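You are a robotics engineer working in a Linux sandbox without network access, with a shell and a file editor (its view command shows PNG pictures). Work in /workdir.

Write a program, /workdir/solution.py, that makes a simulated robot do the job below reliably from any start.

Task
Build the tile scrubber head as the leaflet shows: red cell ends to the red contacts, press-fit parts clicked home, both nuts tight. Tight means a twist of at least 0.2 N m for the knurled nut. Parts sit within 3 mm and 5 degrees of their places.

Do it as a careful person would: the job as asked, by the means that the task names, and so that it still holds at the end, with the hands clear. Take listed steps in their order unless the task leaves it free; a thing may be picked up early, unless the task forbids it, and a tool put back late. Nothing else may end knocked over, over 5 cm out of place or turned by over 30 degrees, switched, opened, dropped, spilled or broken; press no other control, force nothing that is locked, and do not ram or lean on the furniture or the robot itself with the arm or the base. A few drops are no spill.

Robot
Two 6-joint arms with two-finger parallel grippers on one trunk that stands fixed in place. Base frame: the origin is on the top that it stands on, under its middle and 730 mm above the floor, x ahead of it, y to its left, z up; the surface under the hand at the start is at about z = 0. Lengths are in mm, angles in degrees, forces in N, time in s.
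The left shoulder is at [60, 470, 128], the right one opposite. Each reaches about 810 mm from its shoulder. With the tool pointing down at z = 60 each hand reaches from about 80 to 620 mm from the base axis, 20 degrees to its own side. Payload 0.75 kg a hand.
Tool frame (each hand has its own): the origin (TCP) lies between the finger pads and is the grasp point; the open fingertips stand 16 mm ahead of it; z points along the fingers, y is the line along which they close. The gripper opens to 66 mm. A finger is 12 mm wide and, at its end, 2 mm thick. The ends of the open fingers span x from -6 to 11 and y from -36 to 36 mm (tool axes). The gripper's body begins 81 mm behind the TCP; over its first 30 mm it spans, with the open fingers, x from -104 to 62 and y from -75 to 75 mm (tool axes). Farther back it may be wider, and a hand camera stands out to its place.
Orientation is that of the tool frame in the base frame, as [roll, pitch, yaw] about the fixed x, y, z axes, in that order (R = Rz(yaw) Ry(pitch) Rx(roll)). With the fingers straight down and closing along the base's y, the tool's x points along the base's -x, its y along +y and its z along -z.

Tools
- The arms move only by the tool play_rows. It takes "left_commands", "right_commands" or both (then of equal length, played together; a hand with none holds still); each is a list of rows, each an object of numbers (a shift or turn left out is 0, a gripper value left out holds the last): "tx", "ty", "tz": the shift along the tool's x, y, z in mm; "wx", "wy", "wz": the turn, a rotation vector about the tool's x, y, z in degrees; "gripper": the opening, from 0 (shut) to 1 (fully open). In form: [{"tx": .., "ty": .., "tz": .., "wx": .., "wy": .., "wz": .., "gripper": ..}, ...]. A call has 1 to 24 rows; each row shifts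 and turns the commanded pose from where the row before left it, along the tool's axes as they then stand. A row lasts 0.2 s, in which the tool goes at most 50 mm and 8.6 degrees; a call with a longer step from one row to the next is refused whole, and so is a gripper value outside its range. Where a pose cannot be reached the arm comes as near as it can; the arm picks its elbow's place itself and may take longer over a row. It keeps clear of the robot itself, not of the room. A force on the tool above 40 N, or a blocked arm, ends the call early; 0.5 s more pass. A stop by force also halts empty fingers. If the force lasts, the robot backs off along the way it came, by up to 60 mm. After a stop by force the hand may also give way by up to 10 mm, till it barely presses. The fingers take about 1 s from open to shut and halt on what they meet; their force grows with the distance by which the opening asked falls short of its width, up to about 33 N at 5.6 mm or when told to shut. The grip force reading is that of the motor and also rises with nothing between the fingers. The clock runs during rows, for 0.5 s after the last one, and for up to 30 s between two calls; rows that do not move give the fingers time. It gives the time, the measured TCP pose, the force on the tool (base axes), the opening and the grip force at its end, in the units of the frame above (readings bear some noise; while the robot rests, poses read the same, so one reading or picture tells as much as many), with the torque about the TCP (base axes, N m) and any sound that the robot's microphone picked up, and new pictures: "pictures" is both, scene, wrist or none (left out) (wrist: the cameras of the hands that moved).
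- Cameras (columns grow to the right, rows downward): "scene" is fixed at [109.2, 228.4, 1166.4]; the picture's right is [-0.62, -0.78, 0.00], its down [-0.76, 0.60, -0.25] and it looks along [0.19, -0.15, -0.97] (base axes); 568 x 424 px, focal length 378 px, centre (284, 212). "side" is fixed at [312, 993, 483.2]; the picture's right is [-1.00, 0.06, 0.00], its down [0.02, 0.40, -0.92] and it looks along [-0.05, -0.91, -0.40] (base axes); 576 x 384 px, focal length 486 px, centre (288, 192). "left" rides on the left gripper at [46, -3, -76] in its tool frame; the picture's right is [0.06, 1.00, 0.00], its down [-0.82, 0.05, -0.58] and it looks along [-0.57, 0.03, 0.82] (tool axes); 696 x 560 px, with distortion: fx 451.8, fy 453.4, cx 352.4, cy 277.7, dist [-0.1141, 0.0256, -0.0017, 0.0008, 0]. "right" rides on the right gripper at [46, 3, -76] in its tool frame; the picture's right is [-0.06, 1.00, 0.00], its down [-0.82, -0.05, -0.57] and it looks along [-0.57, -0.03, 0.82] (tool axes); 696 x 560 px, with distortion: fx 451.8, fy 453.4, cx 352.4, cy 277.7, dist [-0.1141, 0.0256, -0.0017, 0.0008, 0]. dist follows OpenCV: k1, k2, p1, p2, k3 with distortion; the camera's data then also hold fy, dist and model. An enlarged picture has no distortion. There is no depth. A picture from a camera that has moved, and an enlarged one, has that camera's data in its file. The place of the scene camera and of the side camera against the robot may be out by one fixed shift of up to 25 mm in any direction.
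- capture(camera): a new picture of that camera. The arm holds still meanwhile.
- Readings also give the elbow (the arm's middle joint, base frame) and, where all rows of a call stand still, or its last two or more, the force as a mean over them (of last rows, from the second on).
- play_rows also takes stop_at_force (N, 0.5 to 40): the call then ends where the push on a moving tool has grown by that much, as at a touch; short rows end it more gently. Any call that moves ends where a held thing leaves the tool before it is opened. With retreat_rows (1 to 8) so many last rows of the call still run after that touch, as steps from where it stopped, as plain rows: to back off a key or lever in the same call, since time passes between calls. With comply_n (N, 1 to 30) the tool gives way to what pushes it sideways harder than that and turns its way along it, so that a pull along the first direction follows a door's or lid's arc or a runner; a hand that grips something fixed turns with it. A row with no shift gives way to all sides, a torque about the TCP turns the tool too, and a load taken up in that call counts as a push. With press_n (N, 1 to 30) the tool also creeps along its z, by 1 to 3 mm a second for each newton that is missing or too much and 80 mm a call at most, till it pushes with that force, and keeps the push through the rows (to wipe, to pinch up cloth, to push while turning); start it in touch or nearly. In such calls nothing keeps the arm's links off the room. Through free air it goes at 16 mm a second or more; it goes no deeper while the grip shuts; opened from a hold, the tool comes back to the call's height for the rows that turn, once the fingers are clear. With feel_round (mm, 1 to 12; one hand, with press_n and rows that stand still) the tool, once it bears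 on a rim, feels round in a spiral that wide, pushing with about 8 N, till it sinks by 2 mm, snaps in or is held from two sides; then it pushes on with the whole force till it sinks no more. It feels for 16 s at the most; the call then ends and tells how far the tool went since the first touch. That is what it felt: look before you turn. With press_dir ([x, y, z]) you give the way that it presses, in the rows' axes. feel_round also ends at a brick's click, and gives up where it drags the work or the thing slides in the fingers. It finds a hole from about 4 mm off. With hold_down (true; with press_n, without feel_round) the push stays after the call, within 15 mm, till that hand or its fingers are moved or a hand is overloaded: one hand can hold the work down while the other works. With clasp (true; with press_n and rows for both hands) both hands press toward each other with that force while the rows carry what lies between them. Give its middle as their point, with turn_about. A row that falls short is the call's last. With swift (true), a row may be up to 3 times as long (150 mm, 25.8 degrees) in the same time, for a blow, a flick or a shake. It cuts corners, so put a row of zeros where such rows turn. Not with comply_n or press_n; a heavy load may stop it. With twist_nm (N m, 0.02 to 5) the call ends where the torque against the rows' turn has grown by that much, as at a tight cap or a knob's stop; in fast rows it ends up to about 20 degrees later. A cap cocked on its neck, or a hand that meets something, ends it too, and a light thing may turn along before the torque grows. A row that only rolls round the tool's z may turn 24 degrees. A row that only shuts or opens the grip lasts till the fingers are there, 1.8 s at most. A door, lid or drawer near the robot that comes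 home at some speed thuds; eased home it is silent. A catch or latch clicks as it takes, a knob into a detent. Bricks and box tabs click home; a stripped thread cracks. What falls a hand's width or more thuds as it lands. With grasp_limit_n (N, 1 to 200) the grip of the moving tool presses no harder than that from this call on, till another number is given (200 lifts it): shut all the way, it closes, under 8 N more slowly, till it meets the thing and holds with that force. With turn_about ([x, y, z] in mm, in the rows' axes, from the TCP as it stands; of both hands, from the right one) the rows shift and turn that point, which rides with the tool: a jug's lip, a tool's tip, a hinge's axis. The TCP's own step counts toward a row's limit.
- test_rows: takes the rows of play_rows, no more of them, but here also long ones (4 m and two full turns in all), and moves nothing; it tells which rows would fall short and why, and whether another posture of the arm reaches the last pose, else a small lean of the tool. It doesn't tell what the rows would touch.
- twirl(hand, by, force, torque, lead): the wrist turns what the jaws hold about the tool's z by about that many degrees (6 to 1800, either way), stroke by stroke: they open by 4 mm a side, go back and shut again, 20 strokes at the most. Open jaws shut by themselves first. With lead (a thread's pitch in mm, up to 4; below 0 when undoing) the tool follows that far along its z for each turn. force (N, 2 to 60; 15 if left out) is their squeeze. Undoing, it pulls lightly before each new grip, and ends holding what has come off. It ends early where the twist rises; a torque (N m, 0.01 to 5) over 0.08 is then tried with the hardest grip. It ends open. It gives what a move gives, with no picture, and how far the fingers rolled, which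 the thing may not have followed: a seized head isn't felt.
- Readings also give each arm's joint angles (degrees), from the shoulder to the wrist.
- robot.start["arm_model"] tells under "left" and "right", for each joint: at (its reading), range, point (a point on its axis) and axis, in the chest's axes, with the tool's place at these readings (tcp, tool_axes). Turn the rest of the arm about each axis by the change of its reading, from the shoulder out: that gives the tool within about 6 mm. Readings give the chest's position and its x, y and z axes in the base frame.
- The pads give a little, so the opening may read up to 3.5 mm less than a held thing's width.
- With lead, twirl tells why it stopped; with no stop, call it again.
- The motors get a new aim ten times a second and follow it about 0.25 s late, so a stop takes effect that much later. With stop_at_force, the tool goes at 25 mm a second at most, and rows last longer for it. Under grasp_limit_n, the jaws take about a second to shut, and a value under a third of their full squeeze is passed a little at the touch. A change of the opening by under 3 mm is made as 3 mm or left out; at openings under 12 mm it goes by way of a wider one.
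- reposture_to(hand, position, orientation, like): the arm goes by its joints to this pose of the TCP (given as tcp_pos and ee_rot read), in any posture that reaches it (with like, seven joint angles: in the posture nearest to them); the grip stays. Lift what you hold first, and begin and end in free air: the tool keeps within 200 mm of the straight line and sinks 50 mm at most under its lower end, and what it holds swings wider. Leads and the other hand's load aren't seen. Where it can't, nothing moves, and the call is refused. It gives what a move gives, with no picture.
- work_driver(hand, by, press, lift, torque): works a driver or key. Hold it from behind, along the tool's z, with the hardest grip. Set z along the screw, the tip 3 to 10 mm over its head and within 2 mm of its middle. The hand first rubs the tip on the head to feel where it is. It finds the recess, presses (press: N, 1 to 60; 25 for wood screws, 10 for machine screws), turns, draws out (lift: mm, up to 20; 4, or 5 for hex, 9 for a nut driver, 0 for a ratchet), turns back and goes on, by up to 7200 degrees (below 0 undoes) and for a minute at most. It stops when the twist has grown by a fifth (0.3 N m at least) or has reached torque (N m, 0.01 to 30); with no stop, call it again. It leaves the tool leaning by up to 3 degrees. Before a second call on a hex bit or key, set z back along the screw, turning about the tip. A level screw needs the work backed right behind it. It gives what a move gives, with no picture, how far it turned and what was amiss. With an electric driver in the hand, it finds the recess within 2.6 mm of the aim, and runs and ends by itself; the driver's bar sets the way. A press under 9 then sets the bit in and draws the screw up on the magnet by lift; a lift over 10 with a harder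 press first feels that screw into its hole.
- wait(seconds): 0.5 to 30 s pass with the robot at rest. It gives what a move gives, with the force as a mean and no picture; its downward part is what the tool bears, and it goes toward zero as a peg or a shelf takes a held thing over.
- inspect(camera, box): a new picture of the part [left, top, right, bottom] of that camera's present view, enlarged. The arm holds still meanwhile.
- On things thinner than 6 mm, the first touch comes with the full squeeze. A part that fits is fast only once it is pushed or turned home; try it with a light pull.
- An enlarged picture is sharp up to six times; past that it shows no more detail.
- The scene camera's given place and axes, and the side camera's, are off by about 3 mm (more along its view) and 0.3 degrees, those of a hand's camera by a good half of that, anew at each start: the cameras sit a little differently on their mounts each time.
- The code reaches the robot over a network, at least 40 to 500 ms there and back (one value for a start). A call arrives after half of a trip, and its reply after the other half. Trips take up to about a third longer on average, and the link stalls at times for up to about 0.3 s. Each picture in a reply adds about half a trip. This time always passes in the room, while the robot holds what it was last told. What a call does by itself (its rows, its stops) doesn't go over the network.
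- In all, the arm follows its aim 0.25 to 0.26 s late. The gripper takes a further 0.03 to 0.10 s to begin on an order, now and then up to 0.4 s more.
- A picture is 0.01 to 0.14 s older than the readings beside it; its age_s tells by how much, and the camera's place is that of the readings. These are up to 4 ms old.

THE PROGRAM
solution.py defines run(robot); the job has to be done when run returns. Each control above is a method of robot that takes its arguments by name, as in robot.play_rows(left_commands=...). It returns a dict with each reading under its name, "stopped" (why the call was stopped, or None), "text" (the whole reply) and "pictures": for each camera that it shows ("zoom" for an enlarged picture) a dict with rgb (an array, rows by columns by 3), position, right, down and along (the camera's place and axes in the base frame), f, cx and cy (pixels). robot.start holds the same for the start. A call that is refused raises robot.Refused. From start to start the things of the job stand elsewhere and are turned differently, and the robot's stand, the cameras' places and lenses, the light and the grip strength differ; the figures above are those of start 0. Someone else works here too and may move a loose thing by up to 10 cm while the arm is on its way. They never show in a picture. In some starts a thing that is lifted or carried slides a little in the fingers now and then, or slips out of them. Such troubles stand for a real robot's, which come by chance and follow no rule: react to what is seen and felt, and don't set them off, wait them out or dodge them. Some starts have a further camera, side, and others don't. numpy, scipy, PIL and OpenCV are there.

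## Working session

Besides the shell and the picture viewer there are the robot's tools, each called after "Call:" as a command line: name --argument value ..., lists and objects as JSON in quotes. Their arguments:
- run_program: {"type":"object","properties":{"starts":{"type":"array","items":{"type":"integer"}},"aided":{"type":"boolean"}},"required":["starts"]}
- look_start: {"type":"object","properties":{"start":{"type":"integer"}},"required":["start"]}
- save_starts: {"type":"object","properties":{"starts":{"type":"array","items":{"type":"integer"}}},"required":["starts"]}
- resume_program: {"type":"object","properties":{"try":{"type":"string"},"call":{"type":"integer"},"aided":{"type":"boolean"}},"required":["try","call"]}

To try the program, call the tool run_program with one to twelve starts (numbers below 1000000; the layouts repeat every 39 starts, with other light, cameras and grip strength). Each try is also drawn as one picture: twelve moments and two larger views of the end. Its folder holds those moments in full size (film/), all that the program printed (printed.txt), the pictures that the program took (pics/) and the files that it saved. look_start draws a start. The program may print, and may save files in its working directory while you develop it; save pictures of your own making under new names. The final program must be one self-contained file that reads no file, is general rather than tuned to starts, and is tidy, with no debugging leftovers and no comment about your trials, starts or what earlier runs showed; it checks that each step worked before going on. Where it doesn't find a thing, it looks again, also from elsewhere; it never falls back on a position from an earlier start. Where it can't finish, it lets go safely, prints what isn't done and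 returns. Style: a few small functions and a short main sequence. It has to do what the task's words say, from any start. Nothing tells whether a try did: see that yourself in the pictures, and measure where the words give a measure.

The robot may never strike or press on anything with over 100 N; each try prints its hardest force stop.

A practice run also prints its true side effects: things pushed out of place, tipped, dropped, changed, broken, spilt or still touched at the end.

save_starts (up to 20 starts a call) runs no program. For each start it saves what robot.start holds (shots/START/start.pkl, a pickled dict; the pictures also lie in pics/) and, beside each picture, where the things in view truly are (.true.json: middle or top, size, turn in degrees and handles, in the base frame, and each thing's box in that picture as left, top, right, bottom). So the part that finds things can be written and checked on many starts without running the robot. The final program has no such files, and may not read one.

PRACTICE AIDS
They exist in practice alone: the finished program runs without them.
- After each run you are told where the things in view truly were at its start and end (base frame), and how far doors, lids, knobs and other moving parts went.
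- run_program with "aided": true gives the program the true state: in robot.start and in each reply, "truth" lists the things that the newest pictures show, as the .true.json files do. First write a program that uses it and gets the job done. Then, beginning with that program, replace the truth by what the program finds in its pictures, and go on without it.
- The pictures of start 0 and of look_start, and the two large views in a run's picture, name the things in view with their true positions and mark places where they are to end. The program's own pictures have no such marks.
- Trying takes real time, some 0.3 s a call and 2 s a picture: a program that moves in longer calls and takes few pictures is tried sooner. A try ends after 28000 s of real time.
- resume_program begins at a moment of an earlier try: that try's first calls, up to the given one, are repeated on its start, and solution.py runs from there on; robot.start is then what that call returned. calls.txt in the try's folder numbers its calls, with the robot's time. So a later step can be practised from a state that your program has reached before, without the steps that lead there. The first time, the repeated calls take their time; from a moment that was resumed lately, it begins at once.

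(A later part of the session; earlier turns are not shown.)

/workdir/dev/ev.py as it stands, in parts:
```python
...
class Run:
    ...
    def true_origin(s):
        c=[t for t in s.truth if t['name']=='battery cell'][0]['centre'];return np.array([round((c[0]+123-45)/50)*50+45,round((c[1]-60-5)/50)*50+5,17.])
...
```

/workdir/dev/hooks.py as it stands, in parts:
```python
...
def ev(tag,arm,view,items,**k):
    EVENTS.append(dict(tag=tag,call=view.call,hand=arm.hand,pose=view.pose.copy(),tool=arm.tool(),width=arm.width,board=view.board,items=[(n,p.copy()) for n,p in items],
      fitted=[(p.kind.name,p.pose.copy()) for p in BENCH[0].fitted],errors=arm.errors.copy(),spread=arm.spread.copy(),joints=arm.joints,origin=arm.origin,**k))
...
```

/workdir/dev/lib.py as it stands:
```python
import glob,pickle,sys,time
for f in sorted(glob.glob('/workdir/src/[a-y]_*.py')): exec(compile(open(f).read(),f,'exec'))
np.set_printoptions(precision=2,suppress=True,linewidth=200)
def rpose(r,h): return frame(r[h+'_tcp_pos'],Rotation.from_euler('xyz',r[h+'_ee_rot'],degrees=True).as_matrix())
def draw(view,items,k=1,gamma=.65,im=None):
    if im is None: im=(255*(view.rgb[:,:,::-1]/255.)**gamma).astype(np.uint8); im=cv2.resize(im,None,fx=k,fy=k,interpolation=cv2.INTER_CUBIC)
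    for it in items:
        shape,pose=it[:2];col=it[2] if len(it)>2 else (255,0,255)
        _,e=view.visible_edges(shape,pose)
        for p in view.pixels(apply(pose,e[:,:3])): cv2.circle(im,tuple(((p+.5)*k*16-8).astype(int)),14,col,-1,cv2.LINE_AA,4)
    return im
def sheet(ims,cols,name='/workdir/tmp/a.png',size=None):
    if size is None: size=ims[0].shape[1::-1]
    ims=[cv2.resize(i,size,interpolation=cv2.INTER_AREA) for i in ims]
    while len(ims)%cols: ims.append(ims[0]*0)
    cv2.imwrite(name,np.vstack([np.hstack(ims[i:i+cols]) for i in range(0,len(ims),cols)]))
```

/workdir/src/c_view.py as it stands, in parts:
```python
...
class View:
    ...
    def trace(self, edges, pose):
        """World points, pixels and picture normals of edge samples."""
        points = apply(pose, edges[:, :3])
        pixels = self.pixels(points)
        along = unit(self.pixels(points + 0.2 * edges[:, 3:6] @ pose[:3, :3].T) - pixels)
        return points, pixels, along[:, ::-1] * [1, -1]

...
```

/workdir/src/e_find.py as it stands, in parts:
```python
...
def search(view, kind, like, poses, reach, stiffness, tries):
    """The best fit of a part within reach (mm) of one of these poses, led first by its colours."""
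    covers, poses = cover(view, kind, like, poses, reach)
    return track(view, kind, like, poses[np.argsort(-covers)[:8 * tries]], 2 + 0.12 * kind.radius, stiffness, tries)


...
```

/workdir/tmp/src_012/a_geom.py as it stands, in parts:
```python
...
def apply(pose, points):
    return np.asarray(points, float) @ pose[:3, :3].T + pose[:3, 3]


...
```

View /workdir/tmp/a.png

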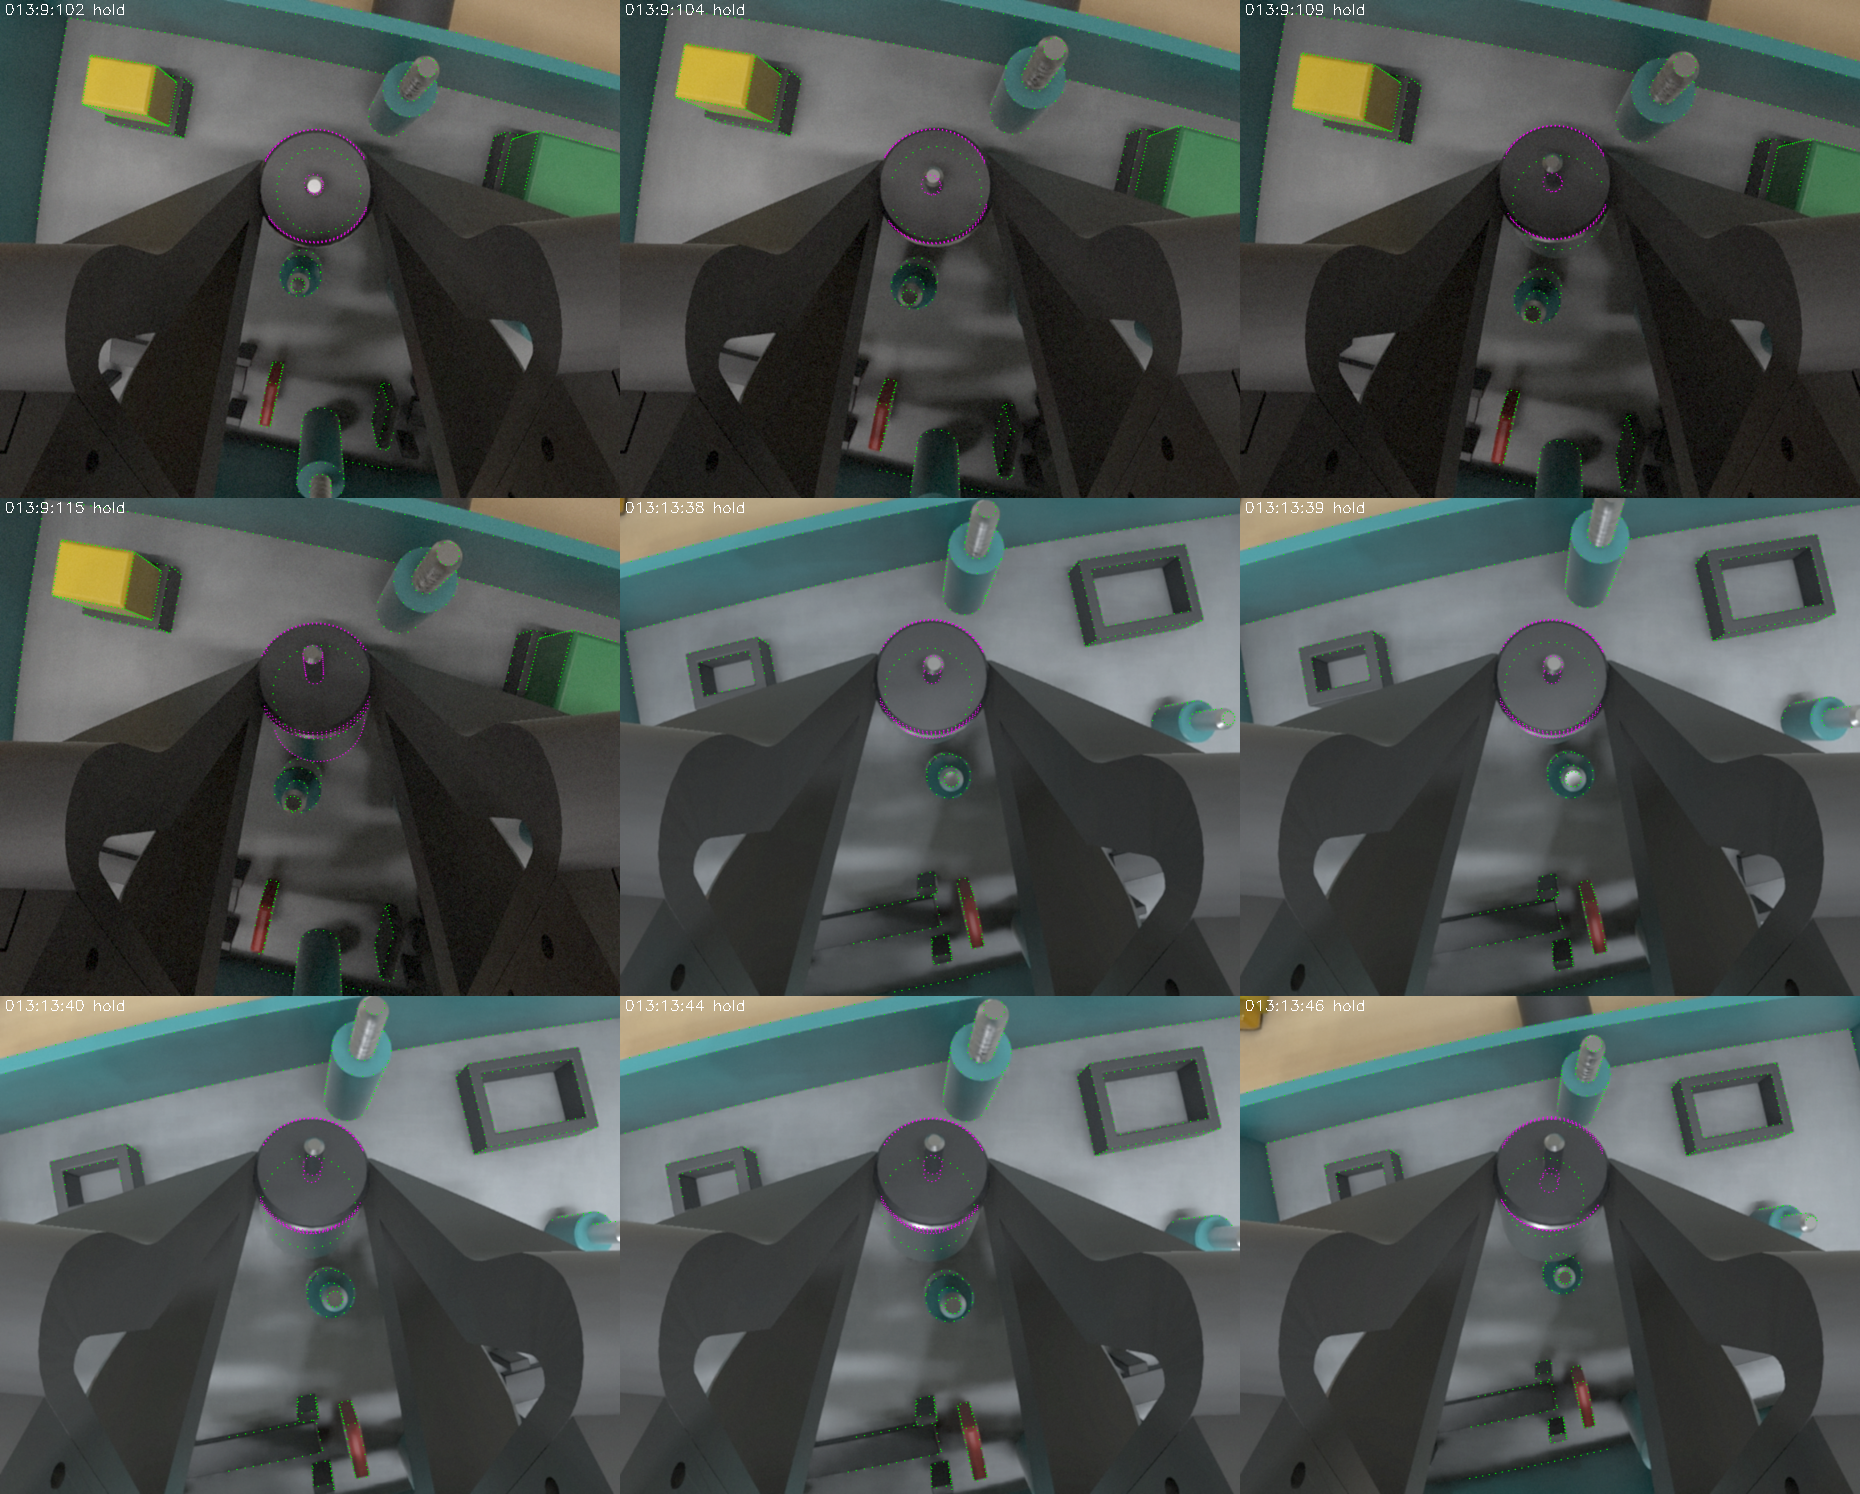

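```bash
cd /workdir; for s in 4 5 6 9; do echo "== $s"; awk '/PART 2/{p=1} /PART [3-9]/{p=0} p' runs/013_start$s/trace.txt | grep -E "dip|off|wiggle|SEAT|hold|lined" | tail -14 | cut -c1-150; done
```

```text
== 4
 115  320.7   hold s0.46 e43 slid [-1.6  0.3  1.6 -0.5 -1.   0.4] at [173.1 381.4  32. ] ax [-50.5  27.1] F [-0.6 -0.8 -9.7] w26.7
 117  332.0   hold s0.49 e42 slid [ 0.   0.  -0.2 -0.2 -0.   0.1] at [-213.4  -57.3   -6.3] ax [-0.3 -0.1] F [-1.3  2.7  3.3] w26.7
 129  364.9   hold s0.51 e51 slid [-0.5  0.  -0.8  0.3 -0.1  0. ] at [-212.2  -56.3    2.3] ax [ 0.4 -1. ] F [ 0.4 -0.3 -7.9] w26.7
 129  364.9  place SEAT tooltilt 0 q [  51.   49.   43.    3.   84. -128.]
 130  368.9   hold s0.53 e59 slid [-0.1 -0.1  0.2  0.1 -0.1  0. ] at [30.8 16.4 40.6] ax [-0.5  1. ] F [-8.7 10.5 -0.6] w26.7
 130  368.9   off [ 3.7 -1.2 13.4]
 131  371.0   hold s0.56 e67 slid [ 0.1  0.1 -0.1 -0.1  0.2  0. ] at [26.5 17.3 33.4] ax [ 0.1 -0.2] F [-6.7  9.8 -0.3] w26.7
 131  371.0   off [-0.4 -0.8  6.2]
 131  371.0  lined up h 6.2
 132  373.9   dip 14.2 push 2 went [ -0.    0.6 -12.4]
 132  373.9   hold s0.61 e54 slid [ 0.1  0.1  0.  -0.1  0.1  0. ] at [26.3 18.3 21.2] ax [ 0.6 -0.9] F [ 3.7 -5.4  5.2] w26.7
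 132  373.9   off [-0.4  0.  -6. ]
 133  376.2   hold s0.54 e41 slid [-0.1 -0.1  0.   0.1 -0.1 -0. ] at [26.4 17.9  7. ] ax [ 0.5 -0.4] F [ 18.5 -22.1   4.7] w26.7
 133  376.2   off [-0.3 -0.3 -0.2]
== 5
  87  238.6   hold s0.75 e48 slid [-0.6 -0.1  1.6 -0.1  0.8 -0. ] at [-191.3   45.4   16.8] ax [-49.8  28.3] F [  0.7  -2.4 -10.6] w26.4
  87  238.6  place SEAT tooltilt 29 q [  58.   33.   79.  -26.   47. -122.]
  89  247.0   hold s0.76 e51 slid [ 0.  -0.1 -0.1  0.1 -0.1  0. ] at [28.8 16.  35.3] ax [-0.5  0.7] F [-9.1 13.9 -1.6] w26.4
  89  247.0   off [ 1.7 -1.7  8.1]
  90  249.2   hold s0.75 e50 slid [-0. -0.  0.  0. -0.  0.] at [27.  17.7 31.4] ax [-0.1 -0. ] F [-3.   6.1  0.8] w26.4
  90  249.2   off [ 0.1 -0.3  4.2]
  90  249.2  lined up h 4.2
  91  251.9   dip 12.2 push 2 went [-0.1  0.7 -8.1]
  91  251.9   hold s0.75 e49 slid [ 0.  -0.1  0.1  0.1  0.1  0.1] at [26.9 19.1 23. ] ax [ 0.1 -0.8] F [ 0.2 -1.7  7.7] w26.4
  91  251.9   off [ 0.   0.8 -4.2]
  92  254.0   hold s0.75 e48 slid [ 0.   0.  -0.  -0.1  0.1 -0.1] at [27.5 18.5 10. ] ax [-0. -0.] F [ 6.2 -8.1  7.4] w26.4
  92  254.0   off [0.6 0.4 2.8]
  93  255.4   hold s0.75 e47 slid [ 0.2 -0.   0.1  0.1  0.3  0. ] at [27.7 18.5  5.9] ax [-0.5 -0.1] F [ 6.2 -7.9  9. ] w26.4
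  93  255.4   off [ 0.6  0.4 -1.3]
== 6
 101  305.0   off [-1.3 -0.1  0.6]
 102  307.6   hold s0.76 e59 slid [ 0.   0.   0.  -0.   0.1 -0. ] at [28.  16.5 29.7] ax [-0.4  0.6] F [ 1.1 -1.9  3.4] w26.6
 102  307.6   off [ 1.  -1.2  2.5]
 103  310.2   hold s0.76 e59 slid [-0.  -0.  -0.   0.  -0.1  0. ] at [26.  18.2 31. ] ax [-0.1  0.2] F [0.2 0.3 2.8] w26.6
 103  310.2   off [-0.9  0.3  3.8]
 103  310.2  lined up h 3.8
 104  313.0   dip 11.8 push 2 went [-0.1  0.7 -6.3]
 104  313.0   hold s0.77 e62 slid [ 0.   0.  -0.1 -0.   0.  -0. ] at [25.8 19.2 25. ] ax [ 0.1 -0.5] F [-5.2 10.2  4.9] w26.6
 104  313.0   off [-1.1  1.  -2.2]
 105  317.3   wiggle
 105  317.3   hold s0.75 e59 slid [-0.  -0.   0.1  0.   0.1  0. ] at [26.5 18.4 15.1] ax [ 0.  -0.2] F [-4.3  9.4  0.1] w26.6
 105  317.3   off [ -0.4   0.4 -12.1]
 106  319.8   hold s0.74 e59 slid [-0. -0.  0. -0. -0. -0.] at [27.3 17.9  7.5] ax [-0.3 -0.1] F [ 3.2 -7.8 12. ] w26.6
 106  319.8   off [ 0.3 -0.1  0.3]
== 9
 116  343.3   wiggle
 116  343.3   hold s0.47 e42 slid [ -4.6  -0.1  -8.3   0.2 -21.3   0.1] at [21.8 17.1 22.7] ax [18.8  4.8] F [ 7.6 16.1  7.7] w26.5
 116  343.3   off [ 2.3  1.  14.2]
 123  363.6   hold s0.56 e57 slid [ 0.3  0.1  1.6 -0.1  3.  -0.3] at [-198.7  -55.9   25.4] ax [-39.9 -23.6] F [-0.8 -2.   5.3] w26.5
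 147  433.8   hold s0.71 e49 slid [-0.4 -0.3 -0.2  0.3  0.2  0.2] at [-185.4  -45.6   15.9] ax [-49.6 -28.6] F [ 0.9 -1.9 -9.6] w26.5
 147  433.8  place SEAT tooltilt 29 q [  61.   43.   62.  -27.   58. -118.]
 149  442.1   hold s0.69 e48 slid [ 0.3  0.   0.2 -0.1  0.6 -0. ] at [27.3 19.6 36.5] ax [-0.8 -0.8] F [-4.6 -7.1  0.9] w26.5
 149  442.1   off [0.1 1.3 9.3]
 149  442.1  lined up h 9.3
 150  445.3   dip 17.3 push 2 went [ -0.2  -1.1 -21.4]
 150  445.3   hold s0.65 e40 slid [ 0.   0.1  0.2 -0.1  0.1 -0. ] at [27.1 17.6 14.7] ax [0. 1.] F [ -8.7 -15.6  -0.4] w26.5
 150  445.3   off [  0.2  -0.  -12.5]
 151  447.5   hold s0.67 e42 slid [-0.1  0.  -0.   0.  -0.1  0. ] at [27.1 17.6  7.9] ax [0.  0.3] F [4.8 9.8 2.3] w26.5
 151  447.5   off [ 0.3 -0.3  0.7]
```

```bash
cd /workdir; sed -n 207,347p runs/013_start13/trace.txt | grep -v "^.*register" | cut -c1-160 | head -110
```

```text
 146  453.6 PART 10 sole plate cpu 86
 160  461.1 survey origin [351.7 -42.5  17. ] missing [] inside [] scene moved [ 0.  -0.2  0.1  0.   0.  -0.1]
 162  497.2   sight sole plate True T m1.42 s0.81 tilt 0 [-58.9 304.5  11.6] moved [ 0.5 -0.4  0.1] turned 0 arm [-0.1 -0.4 -0.7 -0.1  0.   0. ]
 162  497.2  grip left w6 tooltilt 15 q [ 35.  11. 116.  12.  68.  32.]
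 163  500.5   sight sole plate True  m1.03 s0.74 tilt 0 [-58.9 303.7  11.6] moved [ 0.  -0.7  0. ] turned 0 arm [-0.  -0.4 -0.4 -0.1 -0.   0. ]
 164  502.1   fingers 16 -> 15.9 tip [-61.9 302.7  27. ]
 166  505.2   fingers 0 -> 6.3 tip [-60.3 304.7   8.5]
 167  507.5   hold s0.68 e110 slid [ 0.   0.2 -0.1  0.6  0.1  0.3] at [-59.  305.2  22.3] ax [-0.   0.3] F [ -0.6  -1.3 -10.1] w6.3
 167  507.5  place SEAT tooltilt 15 q [  64.   47.   42.  -10.   86. -113.]
 169  516.2   hold s0.61 e89 slid [ 0.  -0.1 -0.1 -0.2  0.2 -0.2] at [ 1.1 -1.4 98.8] ax [-0.4  0.5] F [-13.9  29.1  -9.9] w6.3
 170  516.2   watch s0.70 e336 [ 1.4 -1.3  4.9 -0.4 -0.4 -0.3]
 170  516.2   off [ 2.3 -2.6 11.4]
 171  519.6   stroke from [ 2.4 -2.6  6.3] to [-0.5 -2.  -4.9] [ 0.3  0.4 -0. ]
 171  519.6   hold s0.66 e101 slid [-0.   0.  -0.  -0.   0.1 -0. ] at [-0.5 -2.1 92.5] ax [0.1 0.2] F [ 1.  -6.1  4.2] w6.3
 172  519.6   watch s0.76 e390 [ 0.8 -0.6  2.6 -0.3  0.   0.1]
 172  519.6   off [ 0.4 -2.6  2.8]
 173  523.2   stroke from [ 0.3 -2.6 -2.3] to [ 0.6 -1.3 -5.1] [0.5 0.2 0.1]
 173  523.2   hold s0.66 e100 slid [ 0.   0.   0.  -0.   0.1 -0. ] at [ 0.7 -1.5 92.3] ax [-0.1  0. ] F [  7.3 -12.5   4.7] w6.3
 174  523.2   watch s0.76 e374 [ 0.2 -0.5  1.8 -0.3  0.1  0. ]
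 174  523.2   off [ 0.9 -2.   1.8]
 175  526.5   stroke from [ 0.9 -1.9 -3.3] to [ 0.9 -1.1 -8.7] [ 0.6  0.3 -0.1]
 175  526.5   hold s0.61 e89 slid [-0.   0.   0.  -0.  -0.2  0. ] at [ 0.9 -1.3 88.7] ax [ 0.3 -0.1] F [ 3.8 -8.   1.7] w6.3
 176  526.5   watch s0.78 e391 [ 0.2 -0.3  1.8 -0.2  0.1  0.1]
 176  526.5   off [ 1.2 -1.6 -1.8]
 177  529.5   stroke from [ 1.1 -1.5 -6.9] to [ 0.3 -1.2 -7.1] [0.6 0.1 0. ]
 177  529.5   hold s0.63 e92 slid [ 0.  -0.  -0.  -0.   0.2 -0. ] at [ 0.4 -1.3 90.3] ax [-0.4 -0.1] F [ 0.8 -1.9  0.6] w6.3
 178  529.5   watch s0.78 e393 [ 0.4 -0.4  1.6 -0.3  0.1 -0.1]
 178  529.5   off [ 0.8 -1.7 -0.5]
 178  529.5  lined up h -0.5
 179  532.7   dip 7.5 push 2 went [  0.   -0.7 -10.5]
 179  532.7   hold s0.53 e58 slid [ 0.1  0.1 -0.3 -0.1  0.2 -0. ] at [ 0.7 -2.1 81.5] ax [ 0.  -0.9] F [-12.2  24.2  -5.3] w6.3
 180  532.7   watch s0.77 e376 [ 0.2 -0.2  1.3 -0.3  0.1  0. ]
 180  532.7   off [ 0.9 -2.4 -9.4]
 181  535.8   hold s0.57 e66 slid [ 0.   0.   0.  -0.5  0.8 -0.3] at [ 0.4 -0.7 65.9] ax [-0.7  0.3] F [ 13.7 -31.1   6.1] w6.3
 182  535.8   watch s0.76 e370 [-0.2  0.4  1.4 -0.2  0.2 -0.4]
 182  535.8   off [ 0.1 -0.2  8.3]
 183  538.8   hold s0.61 e67 slid [ 0.3 -0.1 -0.6  0.1 -0.3  0.5] at [ 1.1 -1.  66.4] ax [-0.   0.5] F [-13.4  24.2   4.3] w6.3
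 184  538.8   watch s0.77 e372 [-0.2 -0.5  0.5  0.  -0.   0.4]
 184  538.8   off [ 1.  -1.3  7.8]
 185  543.7   wiggle
 185  543.7   hold s0.59 e63 slid [-0.1 -0.  -0.3  0.3 -0.4 -0.2] at [ 1.1 -1.  65.9] ax [-0.3  0.4] F [-9.4 24.5  2.2] w6.3
 186  543.7   watch s0.77 e368 [ 0.1 -0.3  0.8 -0.1  0.1 -0. ]
 186  543.7   off [ 1.1 -1.3  7.7]
 187  546.8   hold s0.59 e61 slid [-0.  -0.1 -0.   0.4 -0.2  0. ] at [ 1.2 -1.3 65.9] ax [-0.2  0.4] F [ 5.2 -7.6  4.7] w6.3
 188  546.8   watch s0.77 e380 [ 0.1 -0.2  0.8 -0.1  0.1 -0.1]
 188  546.8   off [ 1.2 -1.4  7.6]
 189  551.9   wiggle
 189  551.9   hold s0.63 e74 slid [-0.1 -0.1 -0.2  0.4 -0.1  0. ] at [ 1.4 -1.1 66.1] ax [-0.4  0.2] F [-8.5 20.9  4.7] w6.3
 190  551.9   watch s0.76 e371 [ 0.1 -0.5  0.7 -0.2  0.1  0. ]
 190  551.9   off [ 1.4 -1.5  7.7]
 191  555.2   hold s0.62 e67 slid [-0.  -0.   0.   0.3 -0.2 -0.1] at [ 1.4 -1.4 65.9] ax [-0.2  0.4] F [ 11.4 -24.4  10.3] w6.3
 192  555.2   watch s0.76 e363 [ 0.1 -0.2  0.7 -0.1  0.1 -0. ]
 192  555.2   off [ 1.4 -1.5  7.6]
 193  560.3   wiggle
 193  560.3   hold s0.63 e72 slid [-0.  -0.1 -0.   0.3 -0.3  0.1] at [ 1.3 -0.8 65.6] ax [-0.1  0.3] F [-8.7 19.   2.2] w6.3
 194  560.3   watch s0.75 e363 [ 0.  -0.2  0.8 -0.1  0.1  0. ]
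 194  560.3   off [ 1.3 -0.9  7.4]
 194  560.3 SETBACK in press_home the part does not go home
 195  564.8   let go None w6.3
 195  564.8 PART 10 sole plate cpu 109
 195  564.8  place SEAT tooltilt 15 q [  64.   46.   46.  -10.   83. -113.]
 196  567.2   hold s0.64 e98 slid [-0.   0.1  0.  -0.5 -0.1 -0.1] at [ 0.2 -1.8 96.1] ax [-0.1  0.9] F [ 16.3 -33.5   4.3] w6.3
 197  567.2   watch s0.76 e389 [ 0.5 -0.8  4.6 -0.5 -0.1 -0.2]
 197  567.2   off [ 0.8 -2.4  8.4]
 198  570.6   stroke from [ 0.7 -2.5  3.3] to [ 0.6  0.3 -0.3] [0.4 0.1 0.2]
 198  570.6   hold s0.64 e100 slid [ 0.   0.  -0.  -0.1 -0.  -0. ] at [ 0.7  0.1 97.1] ax [-0.1  0.2] F [-10.5  24.4  -7.2] w6.3
 199  570.6   watch s0.78 e387 [ 0.3 -0.4  1.7 -0.3  0.1  0.1]
 199  570.6   off [ 0.9 -0.1  6.5]
 199  570.6  lined up h 6.5
 200  574.4   dip 14.5 push 2 went [  0.1  -1.4 -18.1]
 200  574.4   hold s0.60 e79 slid [-0.  -0.  -0.3 -0.2  0.5 -0. ] at [ 0.7 -1.  80.9] ax [ 0.2 -1. ] F [-13.3  26.7  -6.1] w6.3
 201  574.4   watch s0.79 e394 [ 0.5 -0.3  1.4 -0.3  0.1 -0.1]
 201  574.4   off [  1.2  -1.4 -10. ]
 202  577.8   hold s0.55 e60 slid [ 0.2  0.1 -0.3 -0.6  0.7 -0.1] at [ 0.8 -0.8 66.8] ax [-0.8 -0. ] F [ 14.4 -31.3   4.5] w6.3
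 203  577.8   watch s0.76 e363 [-0.4  0.   0.2 -0.5  0.3 -0.1]
 203  577.8   off [ 0.4 -0.7  8. ]
 204  580.9   hold s0.55 e62 slid [-0.2  0.1  0.2 -0.1  0.   0. ] at [ 0.7 -1.3 66.3] ax [-0.5  0.6] F [-7.3 14.5  8.4] w6.3
 205  580.9   watch s0.78 e373 [ 0.2 -0.1  0.8  0.   0.1  0. ]
 205  580.9   off [ 0.8 -1.3  8.1]
 206  585.7   wiggle
 206  585.7   hold s0.55 e57 slid [ 0.  -0.   0.1  0.  -0.2  0. ] at [ 0.8 -1.2 66.3] ax [-0.3  0.6] F [-6.3 16.   5.3] w6.3
 207  585.7   watch s0.77 e370 [ 0.  -0.1  0.8  0.   0.1  0.1]
 207  585.7   off [ 0.7 -1.1  8. ]
 208  588.6   hold s0.58 e61 slid [ 0.  -0.  -0.2  0.1 -0.3 -0. ] at [ 1.6 -1.5 66.5] ax [-0.3  0.7] F [  8.4 -18.7  20.2] w6.3
 209  588.6   watch s0.77 e392 [-0.4 -0.3  0.7  0.   0.1  0. ]
 209  588.6   off [ 1.2 -1.7  8.1]
 210  593.5   wiggle
 210  593.5   hold s0.59 e64 slid [-0.1 -0.   0.1  0.3 -0.4  0. ] at [ 1.3 -1.2 66.3] ax [-0.1  0.3] F [-10.7  25.6   3.2] w6.3
 211  593.5   watch s0.76 e377 [-0.  -0.1  0.3 -0.1  0.1 -0.1]
 211  593.5   off [ 1.3 -1.2  7.6]
 212  596.6   hold s0.59 e65 slid [-0.  -0.1 -0.1  0.5 -0.2  0.2] at [ 1.3 -1.6 66. ] ax [-0.2  0.3] F [-2.1  6.8 -3.3] w6.3
 213  596.6   watch s0.76 e376 [-0.1 -0.1  0.7 -0.1  0.1  0. ]
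 213  596.6   off [ 1.2 -1.6  7.6]
 214  601.6   wiggle
 214  601.6   hold s0.62 e70 slid [-0.1 -0.1 -0.1  0.2 -0.3  0.1] at [ 0.7 -0.6 65.7] ax [-0.3  0.4] F [-10.5  25.3   3.6] w6.3
 215  601.6   watch s0.75 e359 [ 0.4  0.   0.4 -0.2  0.1  0. ]
 215  601.6   off [ 1.1 -0.4  7.1]
 215  601.6 SETBACK in press_home the part does not go home
 216  606.1   let go None w6.3
 218  615.0   hold s0.71 e125 slid [ 0.4  0.3  4.8 -0.7  0.3 -0.2] at [-59.5 305.6  11.1] ax [-0.9  0.3] F [ 2.8 -1.6  4.8] w6.3
 220  620.7   let go 20 w20.4
 234  628.5 survey origin [351.7 -42.5  17. ] missing [] inside [] scene moved [ 0.3 -0.2  0.1  0.   0.  -0. ]
 234  628.5 PART 10 sole plate cpu 128
 236  660.0 overlook [ 0.   0.  92.3] 190 right
 236  660.0   UNSEEN s0.22 e-12 [ 0.8  0.1  3.5  1.3  0.5 -0. ]
 249  666.4 survey origin [351.7 -42.5  17. ] missing [] inside [] scene moved [ 0.  -0.   0.1  0.   0.   0. ]
 251  698.9   sight sole plate True T m1.43 s0.83 tilt 0 [-58.9 304.3  11.6] moved [-6.3 -1.   0.1] turned 0 arm [ 0.   0.2 -0.5  0.1  0.  -0. ]
 251  698.9  grip left w6 tooltilt 15 q [ 34.  12. 114.  12.  69.  31.]
 252  702.2   sight sole plate True  m1.03 s0.73 tilt 0 [-59.5 304.5  11.6] moved [-0.6  0.2  0.1] turned -0 arm [-0.2  0.1 -0.7  0.   0.1 -0. ]
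 253  703.8   fingers 16 -> 15.9 tip [-61.1 304.7  25.9]
```

```bash
cd /workdir; cat > tmp/plt.py <<'E'
__name__='x'
exec(open('/workdir/dev/ev.py').read())
for name in sys.argv[1:]:
    R=Run(name);print(name,R.true_origin())
    for s in R.scenes:
        if 'fit' not in s: continue
        T=[t for t in R.calls[s['call']-1][2].get('truth',[]) if t['name']=='sole plate']
        t=T[0] if T else None
        print(s['call'],'prior',apply(s['prior'],(0,0,11.5)).round(1),'fit',apply(s['fit'],(0,0,11.5)).round(1),'true',t and (np.array(t['centre'])-R.true_origin()),t and t.get('turn'),t and t.get('size'))
E
python3 tmp/plt.py 013:13 013:0 013:2 013:3 2>&1 | cut -c1-170 | awk 'NR<18 || NR>38'
```

```text
013:13 [345. -45.  17.]
170 prior [  1.   -1.3 110.3] fit [  2.3  -2.6 115.2] true [  1.  -1. 108.] None [240.0, 146.0, 23.0]
172 prior [ -0.4  -2.1 104. ] fit [  0.4  -2.6 106.6] true [-2.  0. 97.] None [240.0, 146.0, 23.0]
174 prior [  0.7  -1.5 103.8] fit [  0.9  -2.  105.6] true [-2.  1. 95.] None [240.0, 146.0, 23.0]
176 prior [  1.   -1.3 100.2] fit [  1.2  -1.6 102. ] true [-1.  1. 91.] None [240.0, 146.0, 23.0]
178 prior [  0.3  -1.3 101.8] fit [  0.8  -1.7 103.3] true [-2.  1. 92.] None [240.0, 146.0, 23.0]
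180 prior [ 0.7 -2.2 93. ] fit [ 0.9 -2.4 94.4] true [-2.  1. 83.] None [240.0, 146.0, 23.0]
182 prior [ 0.2 -0.6 77.4] fit [ 0.1 -0.2 78.8] true [-2.  2. 71.] None [240.0, 146.0, 23.0]
184 prior [ 1.1 -0.9 77.9] fit [ 1.  -1.3 78.4] true [-1.  1. 70.] None [240.0, 146.0, 23.0]
186 prior [ 1.1 -0.9 77.4] fit [ 1.1 -1.3 78.2] true [-1.  1. 70.] None [240.0, 146.0, 23.0]
188 prior [ 1.2 -1.2 77.4] fit [ 1.2 -1.4 78.2] true [-1.  1. 70.] None [240.0, 146.0, 23.0]
190 prior [ 1.3 -1.  77.6] fit [ 1.4 -1.5 78.2] true [ 0.  1. 70.] None [240.0, 146.0, 23.0]
192 prior [ 1.4 -1.3 77.4] fit [ 1.4 -1.5 78.2] true [ 0.  1. 70.] None [240.0, 146.0, 23.0]
194 prior [ 1.3 -0.8 77.1] fit [ 1.3 -0.9 77.9] true [-1.  1. 70.] None [240.0, 146.0, 23.0]
197 prior [  0.2  -1.7 107.6] fit [  0.8  -2.4 112.2] true [ -1.   0. 103.] None [240.0, 146.0, 23.0]
199 prior [  0.6   0.2 108.6] fit [  0.9  -0.1 110.3] true [ -2.   3. 100.] None [240.0, 146.0, 23.0]
201 prior [ 0.7 -1.2 92.4] fit [ 1.2 -1.4 93.8] true [-1.  1. 83.] None [240.0, 146.0, 23.0]
73 prior [ 1.2 -2.  94.1] fit [ 1.3 -2.3 94.2] true [ 1. -2. 93.] None [240.0, 146.0, 23.0]
75 prior [-1.4  0.4 72.7] fit [-1.4  0.1 73.2] true [-1.  0. 72.] None [240.0, 146.0, 23.0]
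77 prior [-0.5 -0.3 70.5] fit [-0.5 -0.2 71. ] true [ 0.  0. 70.] None [240.0, 146.0, 23.0]
013:3 [395.   5.  17.]
78 prior [ -0.5  -0.  107.7] fit [ -0.7  -0.1 107.7] true [  0.   1. 105.] None [240.0, 146.0, 23.0]
80 prior [-1.7  0.4 88.4] fit [-1.8  0.8 88.9] true [-1.  1. 86.] None [240.0, 146.0, 23.0]
82 prior [-1.   0.3 72.6] fit [-0.5  0.7 72.3] true [ 0.  1. 70.] None [240.0, 146.0, 23.0]
```

```bash
cd /workdir; sed -n 95,220p src/c_view.py; sed -n '/^class Group/,$p' src/b_shape.py
```

```text
        local = apply(inv(self.pose), points)
        flat = local[..., :2] / np.maximum(local[..., 2:], 5.0)
        x, y = flat[..., 0], flat[..., 1]
        k1, k2, p1, p2, _ = self.distortion
        square = np.minimum(x * x + y * y, 2.0)
        skew = np.stack([2 * p1 * x * y + p2 * (square + 2 * x * x), p1 * (square + 2 * y * y) + 2 * p2 * x * y], -1)
        return (flat * (1 + k1 * square + k2 * square ** 2)[..., None] + skew) * self.focal + self.centre

    def on_plane(self, pixels, z):
        """Where the rays through these pixels meet the level plane at height z."""
        flat = cv2.undistortPoints(((np.reshape(pixels, (-1, 1, 2)) - self.centre) / self.focal), np.eye(3), self.distortion)
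        rays = np.c_[flat[:, 0], np.ones(len(flat))] @ self.pose[:3, :3].T
        return self.pose[:3, 3] + rays * ((z - self.pose[2, 3]) / np.minimum(rays[:, 2], -0.05))[:, None]

    def scale_at(self, point):
        """Pixels for one millimetre at this point."""
        return self.focal[0] / max((point - self.pose[:3, 3]) @ self.pose[:3, 2], 20.0)

    def shows(self, points, border=4):
        pixels = self.pixels(points)
        inside = ((pixels > border) & (pixels < self.size - 1 - border)).all(axis=1)
        for shape, pose, margin in self.screens:
            back = inv(pose)
            inside[inside] = ~shape.hides(apply(back, self.pose[:3, 3]), apply(back, points[inside]), margin)
        return inside

    def visible_edges(self, shape, pose):
        """Indices, and point, tangent and weight, of the shape's edge samples that the camera sees."""
        eye = apply(inv(pose), self.pose[:3, 3])
        edges = shape.candidates(eye)
        endwise = np.abs((unit(eye - edges[:, :3]) * edges[:, 3:6]).sum(1)) > 0.94
        index = np.flatnonzero((edges[:, 6] > 0) & ~endwise)
        index = index[self.shows(apply(pose, edges[index, :3]))]
        index = index[~shape.hides(eye, edges[index, :3])]
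        return index, edges[index]

    def trace(self, edges, pose):
        """World points, pixels and picture normals of edge samples."""
        points = apply(pose, edges[:, :3])
        pixels = self.pixels(points)
        along = unit(self.pixels(points + 0.2 * edges[:, 3:6] @ pose[:3, :3].T) - pixels)
        return points, pixels, along[:, ::-1] * [1, -1]

    def strength(self, pixels, normals, slopes=None):
        """From 0 to 1, how clear an edge with these normals lies at these pixels (samples x offsets)."""
        grid = pixels.astype(np.float32)
        gx, gy = (cv2.remap(s, grid, None, cv2.INTER_LINEAR) for s in slopes or self.slopes)
        nx, ny = normals[:, 0, None, None].astype(np.float32), normals[:, 1, None, None].astype(np.float32)
        across, along = norm(gx * nx + gy * ny), norm(gx * ny - gy * nx)
        clear = np.maximum(across - 0.9 * along - 0.5 * self.grain, 0)
        return clear / (clear + 0.02 + self.grain)

    def match(self, pixels, normals, reach):
        """Offset along each normal to the best edge within reach, and that edge's strength."""
        offsets = np.arange(-math.ceil(reach) - 1, math.ceil(reach) + 1.1, 0.5 if reach < 6 else 1.0)
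        profile = self.strength(pixels[:, None] + offsets[:, None] * normals[:, None], normals)
        before, middle, after = profile[:, :-2], profile[:, 1:-1], profile[:, 2:]
        peaks = middle * ((middle >= before) & (middle > after))
        best = np.argmax(peaks * np.exp(-0.5 * (offsets[1:-1] / (0.6 * reach)) ** 2), axis=1)
        before, middle, after, peak = (a[np.arange(len(best)), best] for a in (before, middle, after, peaks))
        vertex = np.clip(0.5 * (before - after) / np.minimum(before - 2 * middle + after, -1e-6), -0.5, 0.5)
        return offsets[1:-1][best] + vertex * (offsets[1] - offsets[0]), peak

    def pull(self, points, normals, pivot):
        """How far each edge sample moves along its normal for each unit of a `nudged` step about pivot."""
        pixels = self.pixels(points)
        shift = np.stack([((self.pixels(points + 0.1 * axis) - pixels) * normals).sum(1) * 10 for axis in np.eye(3)], 1)
        return np.c_[shift, np.radians(np.cross(points - pivot, shift))]


def fill(canvas, pixels, value):
    cv2.fillConvexPoly(canvas, cv2.convexHull((pixels * 8).astype(np.int32)), value, shift=3)


def camera_pose(picture):
    axes = np.column_stack([picture["right"], picture["down"], picture["along"]])
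    return frame(picture["position"], Rotation.from_matrix(axes).as_matrix())


class Fit:
    """A shape's pose in a picture, the share and the length (mm) of its edges that agree, and their information matrix."""

    def __init__(self, pose, score=0.0, evidence=-1e3, information=np.zeros((6, 6))):
        self.pose, self.score, self.evidence, self.information = pose, score, evidence, information


def refine(view, shape, pose, prior, stiffness, reaches=(8, 5, 3, 2, 2)):
    """Pulls a pose onto the picture's edges; stiffness is the information matrix of the prior pose."""
    for reach in reaches:
        _, edges = view.visible_edges(shape, pose)
        if len(edges) < 12:
            return Fit(pose)
        points, pixels, normals = view.trace(edges, pose)
        offsets, strength = view.match(pixels, normals, reach)
        pull, step, off = view.pull(points, normals, pose[:3, 3]), np.zeros(6), gap(prior, pose)
        for width in (0.6 * reach, 0.4 * reach, 0.3 * reach):
            weight = edges[:, 6] * strength / (1 + ((offsets - pull @ step) / width) ** 2) ** 2
            information = (pull.T * weight) @ pull / max(1.0, 0.15 * reach ** 2)
            drive = (pull.T * weight) @ offsets / max(1.0, 0.15 * reach ** 2)
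            step = np.linalg.solve(information + stiffness, drive - stiffness @ off)
        pose = nudged(pose, step)
    agreement = strength * np.exp(-0.5 * ((offsets - pull @ step) / 1.2) ** 2)
    cell = max(2.0, shape.spacing * view.scale_at(pose[:3, 3]))
    _, index, crowd = np.unique((pixels // cell) @ [1, 4096], return_inverse=True, return_counts=True)
    evidence = ((agreement - 0.25) / crowd[index]).sum() * cell / view.scale_at(pose[:3, 3])
    return Fit(pose, float(np.average(agreement, weights=edges[:, 6])), evidence, information)


def firmness(shift, angle):
    """Information matrix for these standard deviations, in mm and degrees."""
    return np.diag(1 / np.r_[np.broadcast_to(shift, 3), np.broadcast_to(angle, 3)].astype(float) ** 2)


def best_shifts(view, shape, pose, reach, stride, count=1):
    """Scores and pixel shifts of the best places for the shape's edges within reach pixels."""
    _, edges = view.visible_edges(shape, pose)
    if len(edges) < 12:
        return []
    edges = edges[::max(1, len(edges) // 150)]
    _, pixels, normals = view.trace(edges, pose)
    steps = np.arange(-(reach // stride), reach // stride + 1) * stride
    shifts = np.stack(np.meshgrid(steps, steps), -1).reshape(-1, 2)
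    scores = edges[:, 6] @ view.strength(pixels[:, None] + shifts, normals, view.blurred(stride)) / edges[:, 6].sum()
    table = scores.reshape(len(steps), -1).astype(np.float32)
    peaks = np.flatnonzero(table == cv2.dilate(table, np.ones((3, 3))))
    return [(scores[i], shifts[i]) for i in peaks[np.argsort(-scores[peaks])][:count]]
class Group:
    """Several placed shapes that are fitted as one."""

    def __init__(self, pieces):
        self.pieces, self.spacing = pieces, 2.5
        self.solids = [apply(pose, solid) for shape, pose in pieces for solid in shape.solids]

    def hides(self, eye, points, margin=-0.3):
        hidden = np.zeros(len(points), bool)
        for shape, pose in self.pieces:
            back = inv(pose)
            hidden[~hidden] = shape.hides(apply(back, eye), apply(back, points[~hidden]), margin)
        return hidden

    def candidates(self, eye):
        found = [(shape.candidates(apply(inv(pose), eye)), pose) for shape, pose in self.pieces]
        return np.vstack([np.c_[apply(pose, e[:, :3]), e[:, 3:6] @ pose[:3, :3].T, e[:, 6]] for e, pose in found])


def circle(radius, z, at, count):
    angles = np.arange(count) * 2 * math.pi / count
    return np.c_[at[0] + radius * np.cos(angles), at[1] + radius * np.sin(angles), np.full(count, float(z))]


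def rectangle(size, at=(0, 0)):
    return np.array([[-1, -1], [1, -1], [1, 1], [-1, 1]]) * np.asarray(size) / 2 + at
```

```bash
cd /workdir; for s in 0 2 3; do echo "== $s"; awk '/PART 10/{p=1} p' runs/013_start$s/trace.txt | grep -B1 -E "SEEN" | grep -v "^--" | cut -c1-100 | paste - - | cut -c1-170 | awk 'NR<4 || NR%3==0' ; done;  python3 tmp/plt.py 013:0 013:2 2>&1 | cut -c1-110
```

```text
== 0
  99  273.3   register False  [0. 0. 0. 0. 0. 0.]	  99  273.3   SEEN s0.62 e115 [-0.7  0.1  0.8  0.4 -0.6  0.2]
 110  304.4   register True s0.64 e114 [ 0.1  0.2 -0.5 -0.  -0.  -0.1]	 110  304.4   SEEN s0.77 e74 [ 0.1  0.8 -2.2 -0.   0.3  0. ]
 112  311.7   register True s0.69 e97 [ 0.4  0.5 -0.1  0.1 -0.  -0.2]	 112  311.7   SEEN s0.80 e71 [-0.2  0.2 -2.1 -0.8  0.3 -0. ]
 122  345.4   register True s0.69 e55 [ 0.1  0.  -0.9 -0.   0.1 -0.1]	 122  345.4   SEEN s0.75 e74 [-0.  -0.2 -4.7 -0.2  0.1 -0. ]
 130  375.3   register True s0.67 e50 [ 0.3  0.1 -0.2  0.  -0.   0.1]	 130  375.3   SEEN s0.76 e73 [ 0.3 -0.8 -6.4 -0.3 -0.2  0. ]
 137  402.3   register True s0.60 e83 [ 0.  -0.4 -0.1 -0.1  0.1  0.2]	 137  402.3   SEEN s0.73 e70 [ 0.4 -0.1 -7.6  0.7 -1.2  0. ]
 145  428.8   register True s0.61 e118 [-0.1 -0.5 -0.5 -0.1  0.1 -0.1]	 145  428.8   SEEN s0.79 e71 [ 0.5 -0.  -7.9  0.5  0.6 -0. ]
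== 2
  78  213.6   register False  [0. 0. 0. 0. 0. 0.]	  78  213.6   SEEN s0.63 e100 [-0.8  0.1  0.1 -0.4 -0.5  0.1]
 115  310.6   register True s0.57 e75 [-0.2  0.4  0.2  0.1  0.   0. ]	 115  310.6   SEEN s0.66 e62 [ 1.1 -0.3 -2.7  0.4  0.4 -0. ]
 117  318.2   register True s0.73 e169 [ 0.3 -0.1  0.5  0.1 -0.2  0. ]	 117  318.2   SEEN s0.66 e48 [ 0.3  0.5 -2.   0.4  0.3  0. ]
 127  354.1   register True s0.73 e106 [ 0.2  1.2  0.   0.3 -0.  -0. ]	 127  354.1   SEEN s0.67 e52 [ 0.6  0.5 -4.   0.2  0.6 -0. ]
 134  384.9   register True s0.78 e28 [-0.5 -0.2 -0.4  0.1  0.  -0.2]	 134  384.9   SEEN s0.58 e55 [ 0.8 -0.5 -6.1  1.   0.6 -0. ]
 141  414.5   register True s0.72 e111 [ 0.8 -0.5 -0.1 -0.1 -0.2 -0.4]	 141  414.5   SEEN s0.64 e51 [ 0.5  0.4 -7.3 -0.8  0.8 -0. ]
 152  449.7   register True s0.51 e56 [0.1 0.7 0.2 0.1 0.  0. ]	 152  449.7   SEEN s0.58 e50 [ 0.9  0.4 -7.4 -0.3  2.1  0. ]
== 3
  83  213.7   register False  [0. 0. 0. 0. 0. 0.]	  83  213.7   SEEN s0.61 e107 [-0.4  0.5  1.2  0.4 -0.5  0.5]
  92  237.1   register True s0.57 e203 [ 0.1 -0.3 -0.1 -0.1 -0.  -0.2]	  92  237.1   SEEN s0.77 e65 [ 0.5  0.2 -2.8 -0.6 -0.5  0. ]
  93  242.5   register True s0.62 e111 [ 0.6 -0.3 -1.2  0.1 -0.1 -0.2]	  93  242.5   SEEN s0.74 e68 [-0.2  0.6 -2.5 -0.3 -0.4  0. ]
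 100  273.3   register True s0.69 e85 [ 0.2 -0.  -1.1  0.   0.   0. ]	 100  273.3   SEEN s0.72 e68 [-0.1  0.6 -4.6 -0.3 -0.8 -0. ]
 107  302.1   register True s0.56 e185 [ 0.6  0.  -1.4  0.   0.   0.2]	 107  302.1   SEEN s0.70 e71 [ 0.9  0.5 -7.3 -0.5  0.5 -0. ]
 113  328.3   register True s0.62 e222 [ 0.6 -0.1 -1.2  0.  -0.   0.2]	 113  328.3   SEEN s0.73 e70 [ 0.8  0.2 -8.3 -0.   0.6 -0. ]
 121  356.6   register True s0.56 e181 [-0.1  0.1  0.  -0.   0.1 -0.1]	 121  356.6   SEEN s0.76 e71 [ 0.5 -0.  -8.3  0.1  0.   0. ]
013:0 [395.   5.  17.]
94 prior [  0.1  -0.5 109.3] fit [  0.7  -0.6 109.5] true [  0.   0. 107.] None [240.0, 146.0, 23.0]
96 prior [-0.3  0.3 86.6] fit [-0.3  0.3 86.6] true [ 0.  1. 84.] None [240.0, 146.0, 23.0]
98 prior [-1.2  0.2 72.1] fit [-0.5  0.3 71.2] true [-1.  1. 70.] None [240.0, 146.0, 23.0]
013:2 [395.   5.  17.]
69 prior [  1.4  -1.2 120.3] fit [  2.2  -1.4 120.9] true [  2.  -1. 120.] None [240.0, 146.0, 23.0]
71 prior [  1.1  -1.2 109.4] fit [  1.2  -1.2 109.5] true [  1.  -1. 108.] None [240.0, 146.0, 23.0]
73 prior [ 1.2 -2.  94.1] fit [ 1.3 -2.3 94.2] true [ 1. -2. 93.] None [240.0, 146.0, 23.0]
75 prior [-1.4  0.4 72.7] fit [-1.4  0.1 73.2] true [-1.  0. 72.] None [240.0, 146.0, 23.0]
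77 prior [-0.5 -0.3 70.5] fit [-0.5 -0.2 71. ] true [ 0.  0. 70.] None [240.0, 146.0, 23.0]
```

```bash
cd /workdir; cat > tmp/snaps.py <<'E'
import sys,glob,re
for f in sorted(glob.glob('/workdir/runs/%s_start*/trace.txt'%sys.argv[1])):
    L=open(f).read().split('\n');part=None;seq=[]
    for i,l in enumerate(L):
        if ' PART ' in l:
            part=' '.join(l.split()[3:5]);seq=[]
        m=re.search(r'dip \S+ push (\d+) went \[.*?(\S+)\]',l)
        if m and int(m[1])>2:
            F=next((re.search(r'F \[(.*?)\]',x)[1] for x in L[i:i+4] if ' hold ' in x),'')
            seq.append('%s:%s(%s)'%(m[1],m[2],','.join('%.0f'%float(v) for v in F.split())))
        if 'STOPPED' in l and 'force' in l: seq.append('STOP')
        if 'HEARD' in l: seq.append(l.split('HEARD ')[1])
        if 'let go' in l and seq and part: print(f.split('/')[-2][4:],part,' '.join(seq));seq=[]
E
python3 tmp/snaps.py 013 | cut -c1-200
```

```text
start0 17 brush 9:-0.1(-8,10,7) snap 15:-1.1(12,-14,25)
start1 17 brush 9:-0.4(-12,16,5) 15:-0.3(1,-3,19) 21:-0.4(1,-2,23) 27:-0.4(2,-0,26) STOP
start1 17 brush 9:-0.1(-9,13,8) 15:-0.5(7,-9,22) snap 21:-1.5(14,-18,31)
start13 7 pinion 9:-7.7(-9,14,0) 15:-0.9(-3,4,13) snap, snap 21:-2.2(-11,15,10)
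start2 17 brush 9:-0.5(9,-11,18) snap
start2 18 brush 9:-0.1(1,2,11) 15:0.1(6,-13,20) 21:-0.1(4,-7,22) STOP snap
start3 18 brush 15:-0.2(4,-5,19) snap
start4 0 fuse 9:-1.1(9,-11,18) 15:-0.4(10,-11,22) snap 21:-3.5(4,-4,20)
start4 1 control 9:-0.2(-14,-16,7) 15:-1.2(-12,-14,12) 21:-0.3(7,8,23) snap 27:-4.3(1,0,21)
start4 3 cell snap 9:-1.4(-7,10,9)
start4 7 pinion 9:-0.6(-1,3,10) snap 15:-1.4(6,-8,14)
start5 0 fuse 9:-0.2(1,-3,14) 15:-0.3(2,-2,16) 21:-2.6(6,-7,19) snap 27:-2.5(11,-17,26)
start5 1 control 15:-0.1(3,6,18) 21:-0.1(-1,-2,19) snap 27:-3.3(0,-2,18)
start5 3 cell 9:-0.3(-0,2,10) snap 15:-4.5(2,-3,13)
start5 4 cell snap 9:-0.7(-8,-13,7)
start5 7 pinion 9:-0.6(2,-2,12) snap 21:-1.1(-10,13,14)
start6 0 fuse 9:-0.1(-5,8,11) 15:-1.2(1,-2,16) 21:-0.2(3,-6,23) snap 27:-4.2(4,-4,22)
start6 1 control 21:-0.1(5,4,20) 27:-2.8(4,4,21) STOP snap
start6 4 cell snap
start6 7 pinion 9:-0.5(13,-16,17) snap 15:-1.6(15,-16,20)
start9 0 fuse 9:-0.2(6,-5,14) 15:-0.5(2,-3,15) snap 21:-3.8(4,-4,16)
start9 1 control 9:-1.4(-11,-13,9) snap 15:-3.6(-7,-8,12)
start9 2 motor STOP
start9 3 cell snap 9:-4.6(-9,10,6)
start9 7 pinion 9:-0.4(10,-14,19) 15:-0.1(2,-2,18) snap 21:-1.6(-3,4,19)
```

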